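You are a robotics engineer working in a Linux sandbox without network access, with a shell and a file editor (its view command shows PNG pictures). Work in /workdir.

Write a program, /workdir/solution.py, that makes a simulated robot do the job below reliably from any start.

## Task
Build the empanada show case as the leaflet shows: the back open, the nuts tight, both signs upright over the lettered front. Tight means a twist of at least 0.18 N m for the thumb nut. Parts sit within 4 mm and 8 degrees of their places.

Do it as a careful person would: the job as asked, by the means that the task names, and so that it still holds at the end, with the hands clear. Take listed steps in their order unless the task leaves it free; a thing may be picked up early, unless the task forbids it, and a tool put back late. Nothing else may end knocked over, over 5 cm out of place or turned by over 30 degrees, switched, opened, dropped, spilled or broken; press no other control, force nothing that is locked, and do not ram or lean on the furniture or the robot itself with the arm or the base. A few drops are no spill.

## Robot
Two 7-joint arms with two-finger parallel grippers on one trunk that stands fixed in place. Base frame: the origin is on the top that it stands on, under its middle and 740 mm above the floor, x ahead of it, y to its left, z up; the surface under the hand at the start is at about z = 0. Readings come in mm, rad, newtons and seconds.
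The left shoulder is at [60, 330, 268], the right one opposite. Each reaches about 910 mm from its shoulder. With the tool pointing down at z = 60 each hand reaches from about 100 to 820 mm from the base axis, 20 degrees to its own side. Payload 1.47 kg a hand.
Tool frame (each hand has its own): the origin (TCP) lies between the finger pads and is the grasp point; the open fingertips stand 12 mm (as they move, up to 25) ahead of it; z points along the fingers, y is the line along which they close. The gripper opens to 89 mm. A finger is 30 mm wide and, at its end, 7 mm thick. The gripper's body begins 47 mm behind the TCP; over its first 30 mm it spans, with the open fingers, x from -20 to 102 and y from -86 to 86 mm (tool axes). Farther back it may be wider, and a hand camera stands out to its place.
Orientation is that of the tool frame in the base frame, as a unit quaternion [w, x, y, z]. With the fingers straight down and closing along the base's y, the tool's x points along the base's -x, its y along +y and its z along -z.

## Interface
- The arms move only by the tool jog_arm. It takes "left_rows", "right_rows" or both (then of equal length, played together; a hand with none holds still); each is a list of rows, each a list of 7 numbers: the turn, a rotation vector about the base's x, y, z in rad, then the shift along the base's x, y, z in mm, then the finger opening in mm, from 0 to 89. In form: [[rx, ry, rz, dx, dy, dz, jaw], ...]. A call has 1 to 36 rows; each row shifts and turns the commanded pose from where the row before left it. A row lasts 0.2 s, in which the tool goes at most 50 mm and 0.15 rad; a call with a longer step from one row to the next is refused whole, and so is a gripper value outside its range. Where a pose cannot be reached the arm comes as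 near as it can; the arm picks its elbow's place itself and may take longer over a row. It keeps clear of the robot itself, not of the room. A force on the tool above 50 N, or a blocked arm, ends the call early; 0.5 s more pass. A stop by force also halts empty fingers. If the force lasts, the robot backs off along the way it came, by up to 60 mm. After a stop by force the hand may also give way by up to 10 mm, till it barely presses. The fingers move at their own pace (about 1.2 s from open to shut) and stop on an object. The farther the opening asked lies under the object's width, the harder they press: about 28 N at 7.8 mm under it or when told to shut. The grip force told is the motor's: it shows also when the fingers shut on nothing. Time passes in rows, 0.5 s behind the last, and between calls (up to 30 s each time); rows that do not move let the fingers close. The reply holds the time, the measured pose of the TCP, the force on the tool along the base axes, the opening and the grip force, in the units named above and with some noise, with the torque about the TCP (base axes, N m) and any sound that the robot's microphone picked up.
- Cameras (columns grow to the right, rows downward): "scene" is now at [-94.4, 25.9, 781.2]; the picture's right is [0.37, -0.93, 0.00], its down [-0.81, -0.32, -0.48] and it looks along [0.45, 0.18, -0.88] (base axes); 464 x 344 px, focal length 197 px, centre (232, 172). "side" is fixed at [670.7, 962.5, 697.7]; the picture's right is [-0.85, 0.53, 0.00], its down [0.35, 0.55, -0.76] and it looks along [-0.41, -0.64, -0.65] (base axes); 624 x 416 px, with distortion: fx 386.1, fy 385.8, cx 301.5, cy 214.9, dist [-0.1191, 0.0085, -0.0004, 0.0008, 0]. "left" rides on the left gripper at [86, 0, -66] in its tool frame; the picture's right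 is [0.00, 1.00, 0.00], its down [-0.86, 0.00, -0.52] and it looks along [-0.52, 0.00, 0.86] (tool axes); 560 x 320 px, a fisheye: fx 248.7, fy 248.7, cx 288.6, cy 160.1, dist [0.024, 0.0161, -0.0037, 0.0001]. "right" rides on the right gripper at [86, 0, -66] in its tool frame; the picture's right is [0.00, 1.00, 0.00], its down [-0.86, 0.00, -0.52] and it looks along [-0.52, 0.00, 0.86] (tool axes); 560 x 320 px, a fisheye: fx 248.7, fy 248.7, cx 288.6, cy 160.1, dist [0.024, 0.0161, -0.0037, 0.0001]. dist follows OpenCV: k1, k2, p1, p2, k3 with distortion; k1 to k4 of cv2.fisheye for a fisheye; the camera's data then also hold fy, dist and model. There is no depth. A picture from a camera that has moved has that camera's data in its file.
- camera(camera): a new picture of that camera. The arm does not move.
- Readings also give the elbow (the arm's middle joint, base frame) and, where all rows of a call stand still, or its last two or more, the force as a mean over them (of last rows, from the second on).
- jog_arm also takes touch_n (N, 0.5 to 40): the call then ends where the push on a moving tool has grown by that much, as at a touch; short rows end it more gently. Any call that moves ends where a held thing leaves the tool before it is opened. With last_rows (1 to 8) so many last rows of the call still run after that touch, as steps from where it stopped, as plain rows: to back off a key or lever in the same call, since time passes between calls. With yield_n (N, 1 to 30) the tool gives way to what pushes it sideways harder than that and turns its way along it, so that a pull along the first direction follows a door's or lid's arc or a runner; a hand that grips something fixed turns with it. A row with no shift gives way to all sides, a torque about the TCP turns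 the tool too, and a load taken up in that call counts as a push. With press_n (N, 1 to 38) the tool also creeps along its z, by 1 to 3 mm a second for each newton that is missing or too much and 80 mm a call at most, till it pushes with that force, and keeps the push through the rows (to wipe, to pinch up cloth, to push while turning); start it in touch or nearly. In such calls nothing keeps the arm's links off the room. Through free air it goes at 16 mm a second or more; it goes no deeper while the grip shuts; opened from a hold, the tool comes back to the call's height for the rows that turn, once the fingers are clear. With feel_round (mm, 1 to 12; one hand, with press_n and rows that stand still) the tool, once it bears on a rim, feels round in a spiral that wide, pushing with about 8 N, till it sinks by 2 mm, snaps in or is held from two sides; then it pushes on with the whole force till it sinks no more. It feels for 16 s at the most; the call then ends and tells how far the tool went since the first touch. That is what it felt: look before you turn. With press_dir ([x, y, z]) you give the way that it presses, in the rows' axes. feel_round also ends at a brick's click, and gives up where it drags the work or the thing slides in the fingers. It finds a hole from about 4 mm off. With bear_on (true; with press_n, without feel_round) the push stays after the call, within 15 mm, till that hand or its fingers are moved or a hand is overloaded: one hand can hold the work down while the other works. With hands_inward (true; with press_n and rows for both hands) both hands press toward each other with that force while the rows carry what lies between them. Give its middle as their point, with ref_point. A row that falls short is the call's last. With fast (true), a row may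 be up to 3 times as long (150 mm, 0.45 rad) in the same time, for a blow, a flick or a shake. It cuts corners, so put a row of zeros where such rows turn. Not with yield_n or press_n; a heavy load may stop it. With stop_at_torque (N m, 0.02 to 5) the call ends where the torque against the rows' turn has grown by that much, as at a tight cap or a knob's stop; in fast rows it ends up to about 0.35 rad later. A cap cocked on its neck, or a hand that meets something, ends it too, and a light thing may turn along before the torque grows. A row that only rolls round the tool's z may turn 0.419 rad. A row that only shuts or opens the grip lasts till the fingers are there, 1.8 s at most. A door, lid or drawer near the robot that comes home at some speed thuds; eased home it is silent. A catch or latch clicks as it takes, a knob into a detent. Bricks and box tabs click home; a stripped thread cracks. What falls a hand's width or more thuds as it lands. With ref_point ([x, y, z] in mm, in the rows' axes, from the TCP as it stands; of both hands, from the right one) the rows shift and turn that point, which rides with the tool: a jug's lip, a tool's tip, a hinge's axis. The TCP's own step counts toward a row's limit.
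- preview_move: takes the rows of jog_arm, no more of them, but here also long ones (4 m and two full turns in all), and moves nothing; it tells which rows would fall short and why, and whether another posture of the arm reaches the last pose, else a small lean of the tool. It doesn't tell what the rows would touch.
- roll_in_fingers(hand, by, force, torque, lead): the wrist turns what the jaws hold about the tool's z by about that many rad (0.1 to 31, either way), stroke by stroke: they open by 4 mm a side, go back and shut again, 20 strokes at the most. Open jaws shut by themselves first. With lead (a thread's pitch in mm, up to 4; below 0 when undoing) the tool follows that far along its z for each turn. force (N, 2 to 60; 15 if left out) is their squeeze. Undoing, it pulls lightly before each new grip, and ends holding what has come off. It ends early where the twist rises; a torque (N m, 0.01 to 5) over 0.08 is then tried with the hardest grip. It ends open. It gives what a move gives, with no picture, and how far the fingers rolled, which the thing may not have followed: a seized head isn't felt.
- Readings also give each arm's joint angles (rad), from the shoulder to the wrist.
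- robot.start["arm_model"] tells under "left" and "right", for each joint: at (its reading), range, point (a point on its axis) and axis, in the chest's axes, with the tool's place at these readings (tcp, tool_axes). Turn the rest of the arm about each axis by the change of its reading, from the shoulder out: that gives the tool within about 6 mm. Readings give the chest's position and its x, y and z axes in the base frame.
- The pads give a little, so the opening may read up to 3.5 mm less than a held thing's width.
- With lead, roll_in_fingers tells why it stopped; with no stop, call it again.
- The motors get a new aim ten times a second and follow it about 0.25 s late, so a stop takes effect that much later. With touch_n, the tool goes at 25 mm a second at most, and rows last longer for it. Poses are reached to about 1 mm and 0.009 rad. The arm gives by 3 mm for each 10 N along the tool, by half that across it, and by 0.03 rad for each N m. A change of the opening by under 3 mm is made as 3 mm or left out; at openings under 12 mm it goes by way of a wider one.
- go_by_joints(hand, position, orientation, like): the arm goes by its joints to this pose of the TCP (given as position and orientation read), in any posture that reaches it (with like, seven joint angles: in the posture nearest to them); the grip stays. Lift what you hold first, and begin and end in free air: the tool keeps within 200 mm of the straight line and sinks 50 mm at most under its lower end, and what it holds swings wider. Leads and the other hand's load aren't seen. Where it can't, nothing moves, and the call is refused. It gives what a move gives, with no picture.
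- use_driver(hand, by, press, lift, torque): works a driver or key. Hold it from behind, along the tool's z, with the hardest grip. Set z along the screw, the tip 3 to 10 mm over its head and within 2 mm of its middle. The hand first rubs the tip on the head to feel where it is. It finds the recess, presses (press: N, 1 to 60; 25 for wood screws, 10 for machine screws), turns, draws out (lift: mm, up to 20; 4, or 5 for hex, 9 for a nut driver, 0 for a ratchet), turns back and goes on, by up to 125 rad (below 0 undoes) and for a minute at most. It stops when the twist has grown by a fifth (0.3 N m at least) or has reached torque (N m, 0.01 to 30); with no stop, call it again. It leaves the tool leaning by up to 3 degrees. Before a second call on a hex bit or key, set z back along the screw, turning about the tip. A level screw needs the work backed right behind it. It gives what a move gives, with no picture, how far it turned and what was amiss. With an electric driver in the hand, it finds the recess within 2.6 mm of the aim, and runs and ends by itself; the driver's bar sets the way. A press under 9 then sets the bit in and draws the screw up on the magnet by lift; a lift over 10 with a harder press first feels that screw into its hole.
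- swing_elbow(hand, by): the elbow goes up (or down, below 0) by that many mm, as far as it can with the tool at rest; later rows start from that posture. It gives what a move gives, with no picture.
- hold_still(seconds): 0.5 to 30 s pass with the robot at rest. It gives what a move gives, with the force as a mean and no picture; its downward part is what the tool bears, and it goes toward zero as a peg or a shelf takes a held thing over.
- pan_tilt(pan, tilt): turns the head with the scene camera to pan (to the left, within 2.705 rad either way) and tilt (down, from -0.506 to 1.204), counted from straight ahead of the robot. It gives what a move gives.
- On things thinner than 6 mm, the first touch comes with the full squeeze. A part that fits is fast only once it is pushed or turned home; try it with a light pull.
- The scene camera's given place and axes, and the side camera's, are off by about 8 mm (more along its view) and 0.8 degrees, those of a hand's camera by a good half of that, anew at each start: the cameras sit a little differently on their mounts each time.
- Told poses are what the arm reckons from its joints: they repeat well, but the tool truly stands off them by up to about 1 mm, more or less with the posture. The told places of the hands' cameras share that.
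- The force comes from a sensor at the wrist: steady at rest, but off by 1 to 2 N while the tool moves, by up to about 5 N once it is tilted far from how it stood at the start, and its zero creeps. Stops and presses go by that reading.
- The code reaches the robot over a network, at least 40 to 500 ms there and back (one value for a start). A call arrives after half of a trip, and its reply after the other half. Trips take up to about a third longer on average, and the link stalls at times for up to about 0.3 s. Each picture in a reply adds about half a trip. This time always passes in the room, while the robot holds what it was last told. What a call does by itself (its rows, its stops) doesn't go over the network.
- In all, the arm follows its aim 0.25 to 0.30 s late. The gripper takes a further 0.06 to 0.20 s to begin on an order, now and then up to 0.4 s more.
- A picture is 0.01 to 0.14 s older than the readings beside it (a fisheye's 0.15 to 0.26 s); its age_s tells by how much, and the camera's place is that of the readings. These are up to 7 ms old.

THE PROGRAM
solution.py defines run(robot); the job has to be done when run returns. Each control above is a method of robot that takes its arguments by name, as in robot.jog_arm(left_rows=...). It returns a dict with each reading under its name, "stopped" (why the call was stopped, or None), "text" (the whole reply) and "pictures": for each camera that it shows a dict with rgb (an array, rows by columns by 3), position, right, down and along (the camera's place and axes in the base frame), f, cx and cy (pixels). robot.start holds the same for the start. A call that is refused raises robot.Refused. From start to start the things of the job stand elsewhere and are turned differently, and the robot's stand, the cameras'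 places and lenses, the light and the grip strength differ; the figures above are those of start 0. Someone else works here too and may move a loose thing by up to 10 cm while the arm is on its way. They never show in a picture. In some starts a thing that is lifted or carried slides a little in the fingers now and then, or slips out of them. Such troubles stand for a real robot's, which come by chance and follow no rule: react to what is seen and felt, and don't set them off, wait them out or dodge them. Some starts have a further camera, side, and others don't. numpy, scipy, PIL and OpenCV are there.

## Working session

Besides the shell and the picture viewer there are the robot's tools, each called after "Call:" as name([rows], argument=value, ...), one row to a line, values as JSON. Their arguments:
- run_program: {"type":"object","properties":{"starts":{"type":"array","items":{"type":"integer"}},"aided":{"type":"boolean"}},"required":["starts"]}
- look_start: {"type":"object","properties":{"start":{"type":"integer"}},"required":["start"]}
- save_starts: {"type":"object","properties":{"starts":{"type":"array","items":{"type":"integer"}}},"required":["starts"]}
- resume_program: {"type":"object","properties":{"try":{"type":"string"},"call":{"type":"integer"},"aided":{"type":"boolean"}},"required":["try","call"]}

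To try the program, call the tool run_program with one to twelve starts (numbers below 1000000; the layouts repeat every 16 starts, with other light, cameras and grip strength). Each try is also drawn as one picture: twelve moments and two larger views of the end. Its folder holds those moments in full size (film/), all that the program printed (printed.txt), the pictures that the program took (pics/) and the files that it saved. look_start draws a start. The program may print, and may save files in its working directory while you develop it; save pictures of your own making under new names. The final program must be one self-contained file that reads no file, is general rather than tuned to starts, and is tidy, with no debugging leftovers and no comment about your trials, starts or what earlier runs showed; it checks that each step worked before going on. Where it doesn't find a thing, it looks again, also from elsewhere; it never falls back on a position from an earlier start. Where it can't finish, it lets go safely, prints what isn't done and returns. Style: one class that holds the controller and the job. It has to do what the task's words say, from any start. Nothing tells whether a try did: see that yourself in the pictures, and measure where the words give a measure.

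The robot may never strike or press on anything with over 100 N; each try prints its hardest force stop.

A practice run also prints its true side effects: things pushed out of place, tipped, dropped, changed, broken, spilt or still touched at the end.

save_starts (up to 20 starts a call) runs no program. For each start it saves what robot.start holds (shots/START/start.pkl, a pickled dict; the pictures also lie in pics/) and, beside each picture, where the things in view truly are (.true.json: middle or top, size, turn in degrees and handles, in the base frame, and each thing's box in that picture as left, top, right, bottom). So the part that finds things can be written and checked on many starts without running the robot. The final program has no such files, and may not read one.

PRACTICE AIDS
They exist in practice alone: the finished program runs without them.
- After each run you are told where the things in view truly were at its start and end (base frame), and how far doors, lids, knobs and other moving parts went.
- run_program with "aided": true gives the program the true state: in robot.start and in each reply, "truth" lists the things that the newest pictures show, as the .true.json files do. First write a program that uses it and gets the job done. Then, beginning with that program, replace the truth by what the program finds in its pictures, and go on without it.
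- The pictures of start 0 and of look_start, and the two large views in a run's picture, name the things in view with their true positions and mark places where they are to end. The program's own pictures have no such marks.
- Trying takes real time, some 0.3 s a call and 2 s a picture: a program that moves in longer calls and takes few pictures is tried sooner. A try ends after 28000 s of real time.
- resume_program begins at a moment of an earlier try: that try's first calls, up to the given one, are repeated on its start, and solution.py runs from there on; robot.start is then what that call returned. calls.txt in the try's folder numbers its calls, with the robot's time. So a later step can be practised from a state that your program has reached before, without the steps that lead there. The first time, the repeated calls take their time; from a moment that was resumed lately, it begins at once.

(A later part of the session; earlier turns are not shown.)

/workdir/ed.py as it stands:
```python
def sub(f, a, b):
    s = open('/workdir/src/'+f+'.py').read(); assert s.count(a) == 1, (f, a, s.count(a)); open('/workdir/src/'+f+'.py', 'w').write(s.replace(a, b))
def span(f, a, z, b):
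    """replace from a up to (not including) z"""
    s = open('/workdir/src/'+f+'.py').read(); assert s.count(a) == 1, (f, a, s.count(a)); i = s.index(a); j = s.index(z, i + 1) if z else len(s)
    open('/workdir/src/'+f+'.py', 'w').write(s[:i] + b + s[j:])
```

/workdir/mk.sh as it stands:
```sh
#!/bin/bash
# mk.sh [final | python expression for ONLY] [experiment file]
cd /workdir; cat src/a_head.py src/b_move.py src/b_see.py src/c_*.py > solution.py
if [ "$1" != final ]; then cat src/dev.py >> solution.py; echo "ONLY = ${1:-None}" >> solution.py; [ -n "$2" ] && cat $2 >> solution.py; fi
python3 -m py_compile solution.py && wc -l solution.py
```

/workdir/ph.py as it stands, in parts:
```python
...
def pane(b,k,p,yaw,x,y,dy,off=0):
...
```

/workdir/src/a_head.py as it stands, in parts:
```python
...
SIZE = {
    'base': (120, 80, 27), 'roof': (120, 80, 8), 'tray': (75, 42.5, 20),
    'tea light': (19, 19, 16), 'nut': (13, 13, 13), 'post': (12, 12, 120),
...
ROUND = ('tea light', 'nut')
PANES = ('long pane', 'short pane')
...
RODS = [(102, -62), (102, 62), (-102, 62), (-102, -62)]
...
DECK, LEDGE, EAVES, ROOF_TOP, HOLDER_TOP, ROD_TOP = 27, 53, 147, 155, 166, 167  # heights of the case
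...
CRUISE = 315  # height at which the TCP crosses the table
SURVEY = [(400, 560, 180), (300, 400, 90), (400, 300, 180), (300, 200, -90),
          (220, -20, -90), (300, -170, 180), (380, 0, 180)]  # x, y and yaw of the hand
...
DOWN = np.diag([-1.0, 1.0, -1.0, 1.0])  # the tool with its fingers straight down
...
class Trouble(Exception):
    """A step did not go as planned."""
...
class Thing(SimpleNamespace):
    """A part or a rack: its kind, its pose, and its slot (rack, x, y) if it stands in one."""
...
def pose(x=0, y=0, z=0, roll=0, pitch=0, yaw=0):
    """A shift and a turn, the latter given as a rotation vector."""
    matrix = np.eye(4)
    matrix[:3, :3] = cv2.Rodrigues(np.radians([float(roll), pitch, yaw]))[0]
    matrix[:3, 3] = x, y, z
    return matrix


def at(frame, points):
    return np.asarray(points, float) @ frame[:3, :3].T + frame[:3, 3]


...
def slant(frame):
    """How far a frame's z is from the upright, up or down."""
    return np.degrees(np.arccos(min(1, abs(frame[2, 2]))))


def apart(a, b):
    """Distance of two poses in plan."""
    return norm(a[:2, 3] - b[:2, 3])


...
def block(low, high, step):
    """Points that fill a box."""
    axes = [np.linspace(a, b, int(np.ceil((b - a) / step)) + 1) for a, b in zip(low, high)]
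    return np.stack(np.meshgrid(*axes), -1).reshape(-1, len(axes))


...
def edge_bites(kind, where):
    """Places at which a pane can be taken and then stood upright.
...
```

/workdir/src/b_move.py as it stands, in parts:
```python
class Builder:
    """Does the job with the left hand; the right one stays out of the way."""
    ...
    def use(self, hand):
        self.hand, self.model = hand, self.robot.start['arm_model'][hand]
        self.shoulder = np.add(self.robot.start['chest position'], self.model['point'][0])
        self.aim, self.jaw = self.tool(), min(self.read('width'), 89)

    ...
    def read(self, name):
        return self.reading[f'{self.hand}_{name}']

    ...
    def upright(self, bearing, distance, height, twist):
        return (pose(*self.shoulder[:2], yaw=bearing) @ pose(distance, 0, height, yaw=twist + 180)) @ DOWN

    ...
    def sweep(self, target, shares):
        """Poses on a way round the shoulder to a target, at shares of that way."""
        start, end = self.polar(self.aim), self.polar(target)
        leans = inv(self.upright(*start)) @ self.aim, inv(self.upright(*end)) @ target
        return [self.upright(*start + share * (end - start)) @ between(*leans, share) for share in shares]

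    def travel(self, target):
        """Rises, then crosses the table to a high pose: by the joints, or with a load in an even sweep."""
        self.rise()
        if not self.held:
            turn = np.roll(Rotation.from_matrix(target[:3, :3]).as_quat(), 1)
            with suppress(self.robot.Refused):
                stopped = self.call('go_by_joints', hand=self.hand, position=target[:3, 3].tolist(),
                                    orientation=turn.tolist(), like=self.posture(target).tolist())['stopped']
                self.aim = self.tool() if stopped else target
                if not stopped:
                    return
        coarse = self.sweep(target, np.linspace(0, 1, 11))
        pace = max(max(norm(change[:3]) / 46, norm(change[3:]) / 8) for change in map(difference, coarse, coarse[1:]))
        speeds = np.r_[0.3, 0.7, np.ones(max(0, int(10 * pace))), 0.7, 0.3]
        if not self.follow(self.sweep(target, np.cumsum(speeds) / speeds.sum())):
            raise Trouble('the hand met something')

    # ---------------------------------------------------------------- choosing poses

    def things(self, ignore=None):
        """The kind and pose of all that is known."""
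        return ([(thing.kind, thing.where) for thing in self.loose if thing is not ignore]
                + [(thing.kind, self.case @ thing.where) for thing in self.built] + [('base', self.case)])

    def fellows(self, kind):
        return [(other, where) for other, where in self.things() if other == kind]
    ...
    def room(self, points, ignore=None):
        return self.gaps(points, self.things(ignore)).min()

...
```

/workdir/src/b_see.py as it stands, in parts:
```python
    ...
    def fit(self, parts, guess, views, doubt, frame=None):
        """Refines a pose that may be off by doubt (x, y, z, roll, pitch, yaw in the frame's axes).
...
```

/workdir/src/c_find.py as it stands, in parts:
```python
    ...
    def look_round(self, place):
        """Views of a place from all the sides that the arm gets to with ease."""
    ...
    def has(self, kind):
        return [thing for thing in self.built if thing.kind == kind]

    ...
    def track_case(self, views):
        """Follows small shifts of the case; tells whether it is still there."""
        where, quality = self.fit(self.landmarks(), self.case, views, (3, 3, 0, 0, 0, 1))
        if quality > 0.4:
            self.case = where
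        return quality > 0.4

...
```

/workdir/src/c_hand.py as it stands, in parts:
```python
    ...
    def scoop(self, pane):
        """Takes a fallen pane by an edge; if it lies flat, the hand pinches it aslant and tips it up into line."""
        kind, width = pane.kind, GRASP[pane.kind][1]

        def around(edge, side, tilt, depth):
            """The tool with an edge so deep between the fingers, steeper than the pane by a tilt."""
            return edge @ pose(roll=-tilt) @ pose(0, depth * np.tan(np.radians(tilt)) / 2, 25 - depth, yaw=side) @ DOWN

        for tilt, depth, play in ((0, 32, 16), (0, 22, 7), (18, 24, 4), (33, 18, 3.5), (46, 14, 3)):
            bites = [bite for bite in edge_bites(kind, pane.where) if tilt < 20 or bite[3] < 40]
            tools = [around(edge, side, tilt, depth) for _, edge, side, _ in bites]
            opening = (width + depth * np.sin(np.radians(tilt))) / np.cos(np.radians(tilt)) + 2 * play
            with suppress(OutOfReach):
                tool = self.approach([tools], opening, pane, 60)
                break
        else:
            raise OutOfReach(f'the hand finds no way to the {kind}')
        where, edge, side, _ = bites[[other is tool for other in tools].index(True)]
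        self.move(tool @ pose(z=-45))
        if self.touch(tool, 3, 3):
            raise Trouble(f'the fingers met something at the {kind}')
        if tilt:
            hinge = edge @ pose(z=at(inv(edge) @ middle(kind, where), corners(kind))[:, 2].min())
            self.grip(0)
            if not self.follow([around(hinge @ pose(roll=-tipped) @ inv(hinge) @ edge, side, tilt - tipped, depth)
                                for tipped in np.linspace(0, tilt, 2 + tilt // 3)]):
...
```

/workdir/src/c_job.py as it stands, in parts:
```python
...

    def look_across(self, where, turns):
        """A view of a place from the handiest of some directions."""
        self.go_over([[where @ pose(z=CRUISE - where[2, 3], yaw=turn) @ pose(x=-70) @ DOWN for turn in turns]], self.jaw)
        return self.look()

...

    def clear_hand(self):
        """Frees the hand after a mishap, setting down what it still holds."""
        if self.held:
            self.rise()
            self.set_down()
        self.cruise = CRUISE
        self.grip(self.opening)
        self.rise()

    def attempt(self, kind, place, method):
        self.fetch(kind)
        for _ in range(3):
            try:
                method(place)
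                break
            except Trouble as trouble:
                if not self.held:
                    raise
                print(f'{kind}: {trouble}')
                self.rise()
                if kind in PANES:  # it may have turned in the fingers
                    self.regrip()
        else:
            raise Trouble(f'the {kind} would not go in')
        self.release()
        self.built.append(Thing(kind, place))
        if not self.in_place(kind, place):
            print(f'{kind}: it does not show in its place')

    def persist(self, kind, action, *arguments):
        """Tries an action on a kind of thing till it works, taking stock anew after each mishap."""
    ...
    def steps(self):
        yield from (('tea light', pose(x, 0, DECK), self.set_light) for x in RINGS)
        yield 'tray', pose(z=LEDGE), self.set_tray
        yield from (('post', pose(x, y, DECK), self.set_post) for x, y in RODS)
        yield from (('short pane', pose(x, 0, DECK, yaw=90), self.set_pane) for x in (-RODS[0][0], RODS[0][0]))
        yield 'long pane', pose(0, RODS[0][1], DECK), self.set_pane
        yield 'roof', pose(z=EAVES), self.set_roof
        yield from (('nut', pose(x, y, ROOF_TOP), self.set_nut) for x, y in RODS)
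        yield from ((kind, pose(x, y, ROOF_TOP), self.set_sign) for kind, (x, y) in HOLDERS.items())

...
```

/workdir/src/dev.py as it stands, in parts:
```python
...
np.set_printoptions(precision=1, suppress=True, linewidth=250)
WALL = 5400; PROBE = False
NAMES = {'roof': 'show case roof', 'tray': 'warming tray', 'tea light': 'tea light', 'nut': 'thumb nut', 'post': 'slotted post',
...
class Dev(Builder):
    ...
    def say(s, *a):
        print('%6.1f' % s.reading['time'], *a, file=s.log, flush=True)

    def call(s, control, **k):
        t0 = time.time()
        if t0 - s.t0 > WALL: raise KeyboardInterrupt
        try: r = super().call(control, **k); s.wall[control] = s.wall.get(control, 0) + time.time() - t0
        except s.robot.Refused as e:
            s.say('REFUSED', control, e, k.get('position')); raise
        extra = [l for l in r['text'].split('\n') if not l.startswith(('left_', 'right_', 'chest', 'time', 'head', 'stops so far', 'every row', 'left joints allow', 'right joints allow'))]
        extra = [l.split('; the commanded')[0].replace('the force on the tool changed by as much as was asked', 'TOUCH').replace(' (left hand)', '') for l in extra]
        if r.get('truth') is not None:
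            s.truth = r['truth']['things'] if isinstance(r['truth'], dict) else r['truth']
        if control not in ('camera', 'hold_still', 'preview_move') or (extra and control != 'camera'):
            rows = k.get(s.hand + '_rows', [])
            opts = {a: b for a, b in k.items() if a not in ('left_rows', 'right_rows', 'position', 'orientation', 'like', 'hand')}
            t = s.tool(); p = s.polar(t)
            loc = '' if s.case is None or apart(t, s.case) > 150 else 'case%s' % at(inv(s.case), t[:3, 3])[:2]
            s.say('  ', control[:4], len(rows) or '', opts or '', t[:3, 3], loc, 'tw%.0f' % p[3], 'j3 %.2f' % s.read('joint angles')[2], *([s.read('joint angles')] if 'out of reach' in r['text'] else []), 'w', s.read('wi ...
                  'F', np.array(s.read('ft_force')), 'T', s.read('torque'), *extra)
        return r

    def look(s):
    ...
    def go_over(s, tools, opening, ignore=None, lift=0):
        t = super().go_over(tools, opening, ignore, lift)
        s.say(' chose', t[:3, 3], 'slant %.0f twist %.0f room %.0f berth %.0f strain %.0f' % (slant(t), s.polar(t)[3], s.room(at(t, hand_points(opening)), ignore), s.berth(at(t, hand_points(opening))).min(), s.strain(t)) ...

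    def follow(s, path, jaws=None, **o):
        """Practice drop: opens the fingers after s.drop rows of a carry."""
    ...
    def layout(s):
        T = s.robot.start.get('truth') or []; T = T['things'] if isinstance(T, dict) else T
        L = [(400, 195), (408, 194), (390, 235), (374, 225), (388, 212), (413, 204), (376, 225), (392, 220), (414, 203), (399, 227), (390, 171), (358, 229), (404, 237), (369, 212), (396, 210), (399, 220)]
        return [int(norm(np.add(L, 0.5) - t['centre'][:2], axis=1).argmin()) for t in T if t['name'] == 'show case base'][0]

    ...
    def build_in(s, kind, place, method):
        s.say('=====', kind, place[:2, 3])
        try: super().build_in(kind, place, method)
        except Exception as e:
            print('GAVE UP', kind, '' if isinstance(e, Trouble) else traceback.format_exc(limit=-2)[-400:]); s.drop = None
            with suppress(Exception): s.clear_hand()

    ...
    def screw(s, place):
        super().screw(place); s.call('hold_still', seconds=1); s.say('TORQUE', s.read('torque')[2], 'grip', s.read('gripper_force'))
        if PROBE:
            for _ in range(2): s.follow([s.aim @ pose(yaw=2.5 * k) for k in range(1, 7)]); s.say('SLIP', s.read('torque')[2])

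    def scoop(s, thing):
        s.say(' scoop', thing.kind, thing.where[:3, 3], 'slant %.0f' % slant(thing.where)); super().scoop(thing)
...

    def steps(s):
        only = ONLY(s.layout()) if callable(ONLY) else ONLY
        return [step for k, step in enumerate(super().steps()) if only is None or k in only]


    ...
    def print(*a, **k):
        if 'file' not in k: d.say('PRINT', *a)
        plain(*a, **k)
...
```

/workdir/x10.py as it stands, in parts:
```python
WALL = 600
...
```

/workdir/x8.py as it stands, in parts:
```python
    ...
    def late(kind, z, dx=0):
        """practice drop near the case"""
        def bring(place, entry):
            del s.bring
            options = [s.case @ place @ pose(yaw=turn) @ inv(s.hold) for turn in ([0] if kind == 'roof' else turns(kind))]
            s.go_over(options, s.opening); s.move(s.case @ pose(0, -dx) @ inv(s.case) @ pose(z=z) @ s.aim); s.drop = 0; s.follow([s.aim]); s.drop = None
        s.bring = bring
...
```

View /workdir/tmp/a.png

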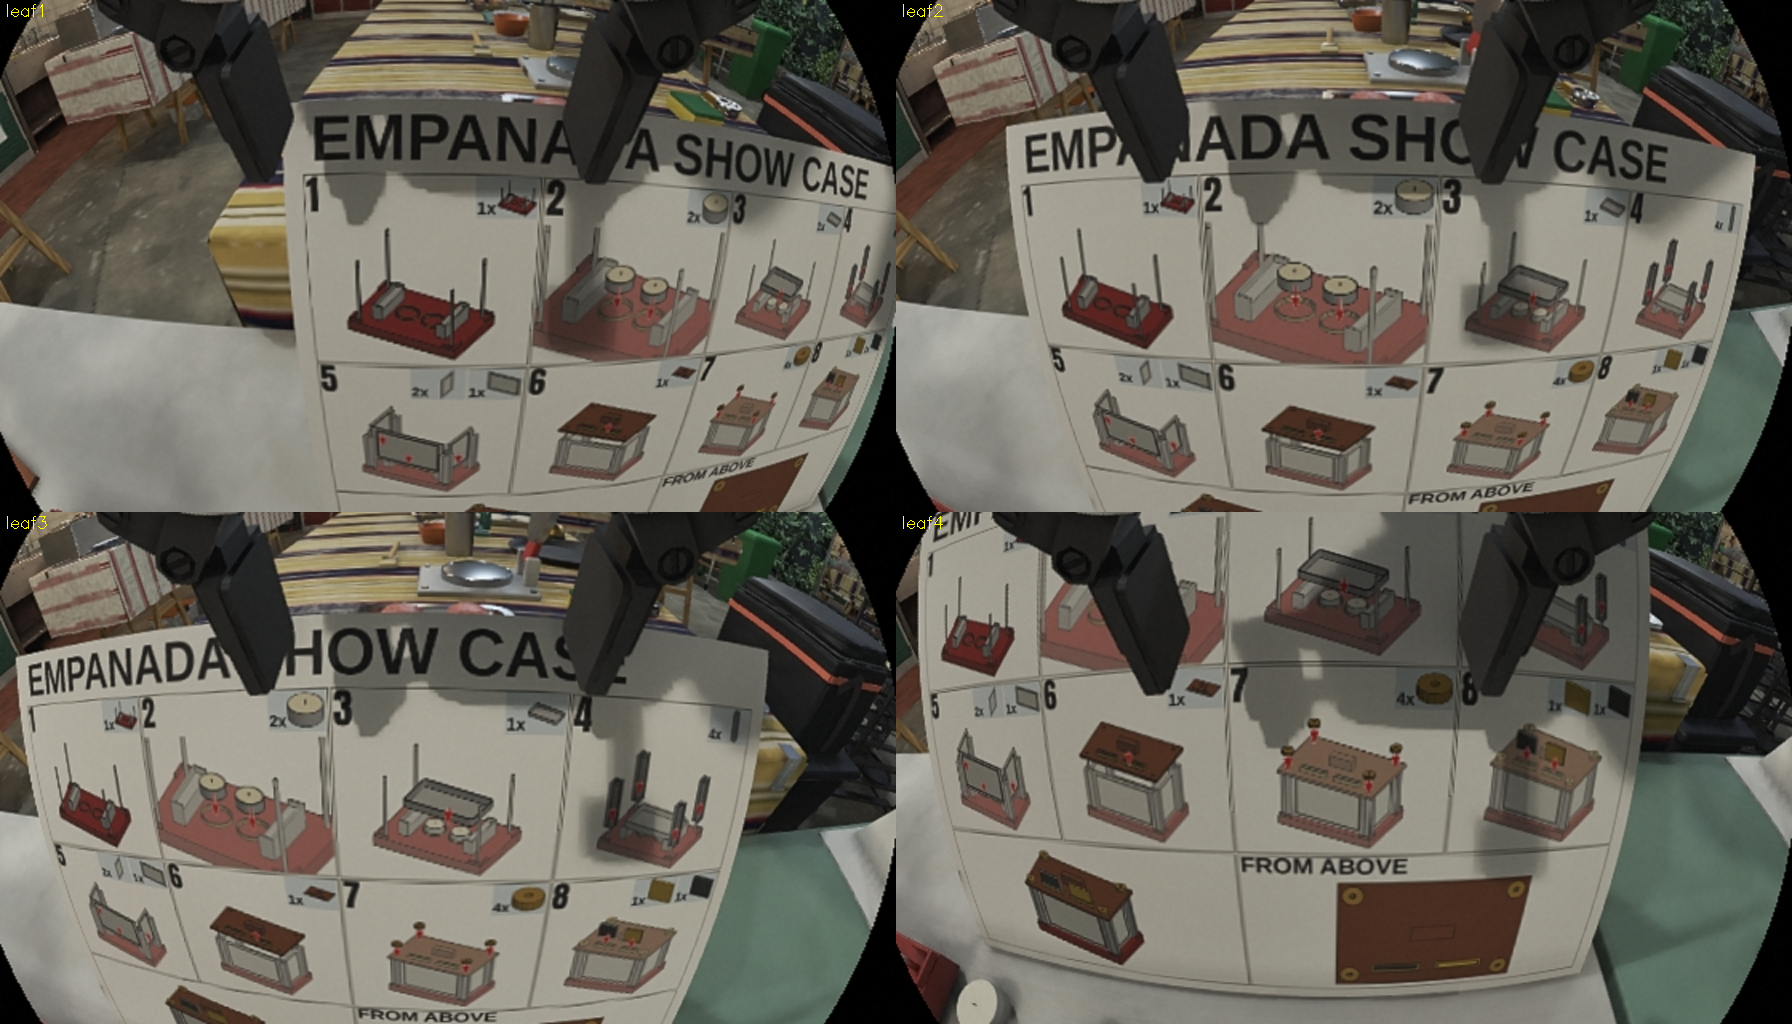

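```bash
cd /workdir && cat > e1.py <<'EOF'
from ed import *
sub('a_head', "    'base': (120, 80, 27), 'roof': (120, 80, 8), 'tray': (75, 42.5, 20),", "    'base': (120, 80, 27), 'roof': (120, 80, 8), 'whole case': (120, 80, 147), 'tray': (75, 42.5, 20),")
sub('b_move', """                + [(thing.kind, self.case @ thing.where) for thing in self.built] + [('base', self.case)])
""", """                + [(thing.kind, self.case @ thing.where) for thing in self.built]
                + [('base', self.case)] + [('whole case', self.case)] * len(self.has('roof')))
""")
span('b_move', "        coarse = self.sweep(", "    # ---------------------------------------------------------------- choosing", """        for share in (1 / 3, 1 / 2, 1) if max(slant(self.aim), slant(target)) > 8 else (1,):
            self.glide(self.sweep(target, [share])[0])
            if self.read('elbow')[2] < ELBOW:  # it drifts aside on the way, most of all if the hand leans
                with suppress(self.robot.Refused):
                    self.call('swing_elbow', hand=self.hand, by=200)

""")
sub('b_move', "    def travel(self, target):", '''    def glide(self, target):
        """Sweeps round the shoulder to a pose, starting and stopping gently."""
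        coarse = self.sweep(target, np.linspace(0, 1, 11))
        pace = max(max(norm(change[:3]) / 46, norm(change[3:]) / 8) for change in map(difference, coarse, coarse[1:]))
        speeds = np.r_[0.3, 0.7, np.ones(int(10 * pace)), 0.7, 0.3]
        if not self.follow(self.sweep(target, np.cumsum(speeds) / speeds.sum())):
            raise Trouble('the hand met something')

    def travel(self, target):''')
sub('a_head', "SURVEY = [", "ELBOW = 500  # height under which the elbow is swung up again\nSURVEY = [")
sub('c_hand', """            bites = [bite for bite in edge_bites(kind, pane.where) if tilt < 20 or bite[3] < 40]
            tools = [around(edge, side, tilt, depth) for _, edge, side, _ in bites]
            opening = (width + depth * np.sin(np.radians(tilt))) / np.cos(np.radians(tilt)) + 2 * play
""", """            opening = (width + depth * np.sin(np.radians(tilt))) / np.cos(np.radians(tilt)) + 2 * play
            mouth = block((-15, -opening / 2, -10), (15, opening / 2, 25), 4)  # nothing else may come between the fingers
            bites = [(where, edge, side) for where, edge, side, askew in edge_bites(kind, pane.where)
                     if (tilt < 20 or askew < 40) and self.room(at(around(edge, side, tilt, depth), mouth), pane) > 0]
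            tools = [around(edge, side, tilt, depth) for _, edge, side in bites]
""")
sub('c_hand', "where, edge, side, _ = bites[[", "where, edge, side = bites[[")
span('c_job', "    def look_across(", "    def clear_hand(", '''    def shows(self, kind, place, views):
        """Tells whether some views show a part where it belongs."""
        self.track_case(views)
        where, quality = self.fit(kind, self.case @ place, views, (3, 3, 0, 0, 0, 0 if kind in ROUND else 2))
        return quality > 0.45 and apart(where, self.case @ place) < 4

    def in_place(self, kind, place):
        """Checks in a picture, and if in doubt from all round, that a part is where it belongs."""
        if kind in PANES:  # glass shows only from the side
            over = pose(z=CRUISE - DECK) @ self.case @ place
            with suppress(OutOfReach):
                self.go_over([[over @ pose(yaw=turn) @ pose(x=-70) @ DOWN for turn in (90, -90)]], self.jaw)
        return self.shows(kind, place, [self.look()]) or self.shows(kind, place, self.look_round(self.case @ place))

''')
sub('c_job', "        for _ in range(3):\n            try:\n                method(place)", "        for _ in range(2):\n            try:\n                method(place)")
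sub('c_job', """            print(f'{kind}: it does not show in its place')
""", """            self.built.pop()
            self.loose.append(Thing(kind, pose(z=1) @ self.case @ place))
            raise Trouble(f'the {kind} does not show in its place')
""")
sub('c_job', """        yield from (('short pane', pose(x, 0, DECK, yaw=90), self.set_pane) for x in (-RODS[0][0], RODS[0][0]))
        yield 'long pane', pose(0, RODS[0][1], DECK), self.set_pane
""", """        yield 'long pane', pose(0, RODS[0][1], DECK), self.set_pane
        yield from (('short pane', pose(x, 0, DECK, yaw=90), self.set_pane) for x in (-RODS[0][0], RODS[0][0]))
""")
sub('dev', "'j3 %.2f' % s.read('joint angles')[2],", "'e%.0f' % s.read('elbow')[2], 'j3 %.2f' % s.read('joint angles')[2],")
sub('dev', "    def steps(s):", """    def in_place(s, kind, place):
        r = super().in_place(kind, place)
        if ALLROUND(s): 
            views = s.look_round(s.case @ place); n = len(s.fits); ok = s.shows(kind, place, views); f = s.fits[-1]
            s.say('ALLROUND', kind, ok, len(views), 'q%.2f' % f['q'], 'off %.1f' % apart(f['where'], s.case @ place))
        return r

    def steps(s):""")
sub('dev', "WALL = 5400;", "ALLROUND = lambda s: False; WALL = 5400;")
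EOF
python3 e1.py && ./mk.sh && sed -n '1,128p' src/b_see.py
```

```text
1803 solution.py

    # ---------------------------------------------------------------- pictures

    def develop(self, picture, tool, opening):
        """Turns a picture into a view: white balanced, with the fingers masked out."""
        axes = Rotation.from_matrix(np.array([picture[k] for k in ('right', 'down', 'along')], float).T)
        view = SimpleNamespace(told=pose(*picture['position']), tool=tool, lens=picture, tints=None)
        view.told[:3, :3] = axes.as_matrix()
        rgb = picture['rgb'].astype(np.float32)
        rows, columns = np.indices(rgb.shape[:2])
        view.free = (np.hypot(columns - picture['cx'], rows - picture['cy']) < 1.08 * picture['f']).astype(np.uint8)
        view.free[:3] = view.free[-3:] = view.free[:, :3] = view.free[:, -3:] = 0
        tip, gap = fingertip(opening) + 1, opening / 2 - 1
        for side in (1, -1):
            for depths, thickness in (((tip - 16, tip), 10), ((tip - 45, tip - 10), 18), ((-60, tip - 38), 46)):
                self.hide(view, at(tool, block((-17, gap, depths[0]), (17, gap + thickness, depths[1]), 9) * [1, side, 1]))
        if self.white is None:
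            pixels = rgb[view.free > 0][::7]
            level = pixels.max(1)
            self.white = np.median(pixels[(level > np.median(level)) & (pixels.min(1) > 0.65 * level)], 0)
        view.rgb = rgb * (160 / self.white).astype(np.float32)
        return view

    def hide(self, view, points):
        hull = cv2.convexHull(np.round(self.project(view, points)).astype(np.int32))
        cv2.fillConvexPoly(view.free, hull, 0)

    def project(self, view, points):
        camera = view.told @ self.mount
        local = (points - camera[:3, 3]) @ camera[:3, :3]
        radius = np.hypot(local[..., 0], local[..., 1]) + 1e-9
        angle, lens = np.arctan2(radius, local[..., 2]), view.lens
        scale = angle * np.polyval([*lens['dist'][::-1], 1], angle ** 2) / radius
        return local[..., :2] * scale[..., None] * [lens['f'], lens['fy']] + [lens['cx'], lens['cy']]

    @staticmethod
    def sample(image, pixels):
        return cv2.remap(image, pixels.astype(np.float32), None, cv2.INTER_LINEAR)

    @staticmethod
    def tints(view):
        """How much each pixel looks like each of the things' colours, from 0 to 1."""
        if view.tints is None:
            r, g, b = np.log(cv2.GaussianBlur(view.rgb, (0, 0), 0.7) + 10).transpose(2, 0, 1)
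            warm, hue, light = ramp(r - b, 0.14, 0.34), r - 2 * g + b, np.exp(g) / 170
            red, yellow = ramp(hue, 0.4, 0.6), ramp(r - b, 0.08, 0.25) * ramp(hue, -0.08, -0.25)
            lines = cv2.Canny(np.uint8(np.clip(70 * g - 150, 0, 255)), 12, 20, L2gradient=True) * view.free / np.float32(255)
            streak = cv2.morphologyEx(r - g, cv2.MORPH_TOPHAT, np.ones((7, 7)))
            view.tints = {'warm': warm, 'red': red, 'yellow': yellow, 'wood': warm * (1 - red) * (1 - yellow), 'ring': g,
                          'dark': (1 - warm) * ramp(light, 0.75, 0.5), 'black': (1 - warm) * ramp(light, 0.55, 0.35),
                          'cream': ramp(g - b, 0, 0.05), 'trim': ramp(streak, 0.04, 0.16) * ramp(hue, 0.05, 0.2),
                          'ribbed': ramp(cv2.GaussianBlur(lines, (0, 0), 3), 0.15, 0.25) * ramp(r - b, 0.5, 0.3)}
        return view.tints

    # ---------------------------------------------------------------- finding things roughly

    def chart(self, views, names, plan, height, weight=0.05):
        """Tints on a level plane, averaged over the views that show each spot."""
        points = np.dstack([plan, np.full(plan.shape[:2], height)])
        totals = dict.fromkeys(names, 0)
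        for view in views:
            pixels, sight = self.project(view, points), view.told[:3, 3] - points
            seen = self.sample(view.free, pixels) * sight[..., 2] ** 2 / (sight ** 2).sum(2)
            weight += seen
            for name in names:
                value = self.sample(self.tints(view)[name], pixels)
                if name == 'ring':  # the edges' strength and doubled direction
                    slope = cv2.Sobel(value, -1, 1, 0) + 1j * cv2.Sobel(value, -1, 0, 1)
                    value = slope ** 2 / (abs(slope) ** 2 + 0.02)
                totals[name] += seen * value
        return {name: total / weight for name, total in totals.items()}

    def spot(self, kind, views, taken, count=1, area=TABLE, floor=0):
        """The best places for a kind of thing in an area, as (score, pose), outside the taken things."""
        cell = 1.5 if kind in ROUND else 4
        plan = np.dstack(np.meshgrid(*(np.arange(low, high, cell) for low, high in zip(*area))))
        rows, layers = stencil(kind), []
        charts = {height: self.chart(views, {row[0] for row in rows if row[1] == height}, plan, floor + height)
                  for height in {row[1] for row in rows}}
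        for tint, height, weight, points in rows:
            chart, points = charts[height][tint], points @ [1, 1j] / cell
            if tint == 'ring':
                doubled = weight * points ** 2 / abs(points) ** 2
                layers += [(chart.real, doubled.real, points), (chart.imag, doubled.imag, points)]
            else:
                layers.append((chart, np.full(len(points), weight), points))
        half = int(max(abs(points).max() for _, _, points in layers)) + 2
        size = 2 * half + 1
        best, best_yaw = np.full(plan.shape[:2], -1.0), np.zeros(plan.shape[:2])
        for yaw in [0] if kind in ROUND else range(0, 360 if kind == 'roof' else 180, 4):
            score = 0
            for chart, weights, points in layers:
                turned = np.round(points * np.exp(1j * np.radians(yaw)) + half * (1 + 1j))
                kernel = np.bincount((turned.imag * size + turned.real).astype(int), weights, size ** 2) / len(points)
                score += cv2.filter2D(np.float32(chart), -1, kernel.reshape(size, size), borderType=cv2.BORDER_CONSTANT)
            best_yaw[score > best], best = yaw, np.maximum(best, score)
        found = []
        while len(found) < count:
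            for other, where in taken:
                local = (plan - where[:2, 3]) @ where[:2, :2]
                best[(abs(local) < np.add(SIZE[other][:2], 0.6 * SIZE[kind][1])).all(2)] = -1
            index = np.unravel_index(best.argmax(), best.shape)
            found.append((best[index], pose(*plan[index], floor, yaw=best_yaw[index])))
            taken = [(kind, found[-1][1])]
        return found

    def rummage(self, kind, views, area, count, spacing):
        """The best poses for one more thing of a kind that may lie in any way in an area."""
        if kind == 'tea light':  # it has the table's colour, but its rim shows
            guesses = [guess for floor in range(0, LEDGE + 12, 7) for guess in self.spot(kind, views, self.fellows(kind), 2, area, floor)]
        else:
            guesses = self.match_cloud(kind, views, area)
        found = []
        for _, where in sorted(guesses, key=lambda guess: -guess[0]):
            if len(found) < count and all(norm((middle(kind, where) - middle(kind, other))[:3, 3]) > spacing for other in found):
                found.append(where)
        return found

    def match_cloud(self, kind, views, area):
        """Poses at which the views agree on the tint of a thing, as (score, pose): drawn at random, then bettered."""
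        tint, inside, around = cloud(kind)
        cell, floor, chance = 3, -15, np.random.default_rng(0)
        plan = np.dstack(np.meshgrid(*(np.arange(low, high, cell) for low, high in zip(*area)), indexing='ij'))
        space = np.dstack([np.float32(self.chart(views, [tint], plan, height, 1.0)[tint]) for height in range(floor, 280, cell)])
        origin = np.r_[area[0], floor]
        space = np.pad(gaussian_filter(space ** 2, 0.8), (0, 1))
        cells = np.argwhere(space > 0.03)
        if not len(cells):
```

```bash
cd /workdir && cat > x11.py <<'EOF'
WALL = 2900
def job(s):
    global ALLROUND
    s.use('right'); s.travel(s.upright(-65, 470, CRUISE + 85, 35)); s.use('left')
    steps = list(Builder.steps(s)); n = s.layout(); rng = np.random.default_rng(n + 300)
    early = lambda: int(rng.integers(6, 11)); late = lambda: int(rng.integers(11, 24))
    def go(k, drop=None, check=False):
        global ALLROUND
        if s.reading['time'] > 1150: return
        ALLROUND = lambda s: check
        s.drop = drop; s.build_in(*steps[k]); s.drop = None
    if n in (12, 13, 14, 15, 0):
        for k in (3, 4, 5, 6): go(k)
        go(7, early(), n < 14); go(8, early(), n < 14); go(9, early() if n % 2 else late(), n == 14)
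    elif n in (1, 2, 5):
        for k in (3, 4, 5, 6): go(k)
        go(10, 10 + n, True); go(15, early(), True); go(16, early() if n < 5 else late(), True); go(11, None, True); go(13, None, True)
    elif n in (3, 7):
        go(0, early(), True); go(1, late(), True); go(2, None, True)
        s.drop = early()
        with suppress(Trouble): s.persist('nut', s.free_nuts)
        s.drop = None; s.clear_hand()
    else:
        go(0, early(), False); go(1, early(), False)
        go(3, early(), True); go(4, early()); go(5, late(), True); go(6, early())
Dev.run = job
EOF
./mk.sh None x11.py
```

```text
1829 solution.py
```

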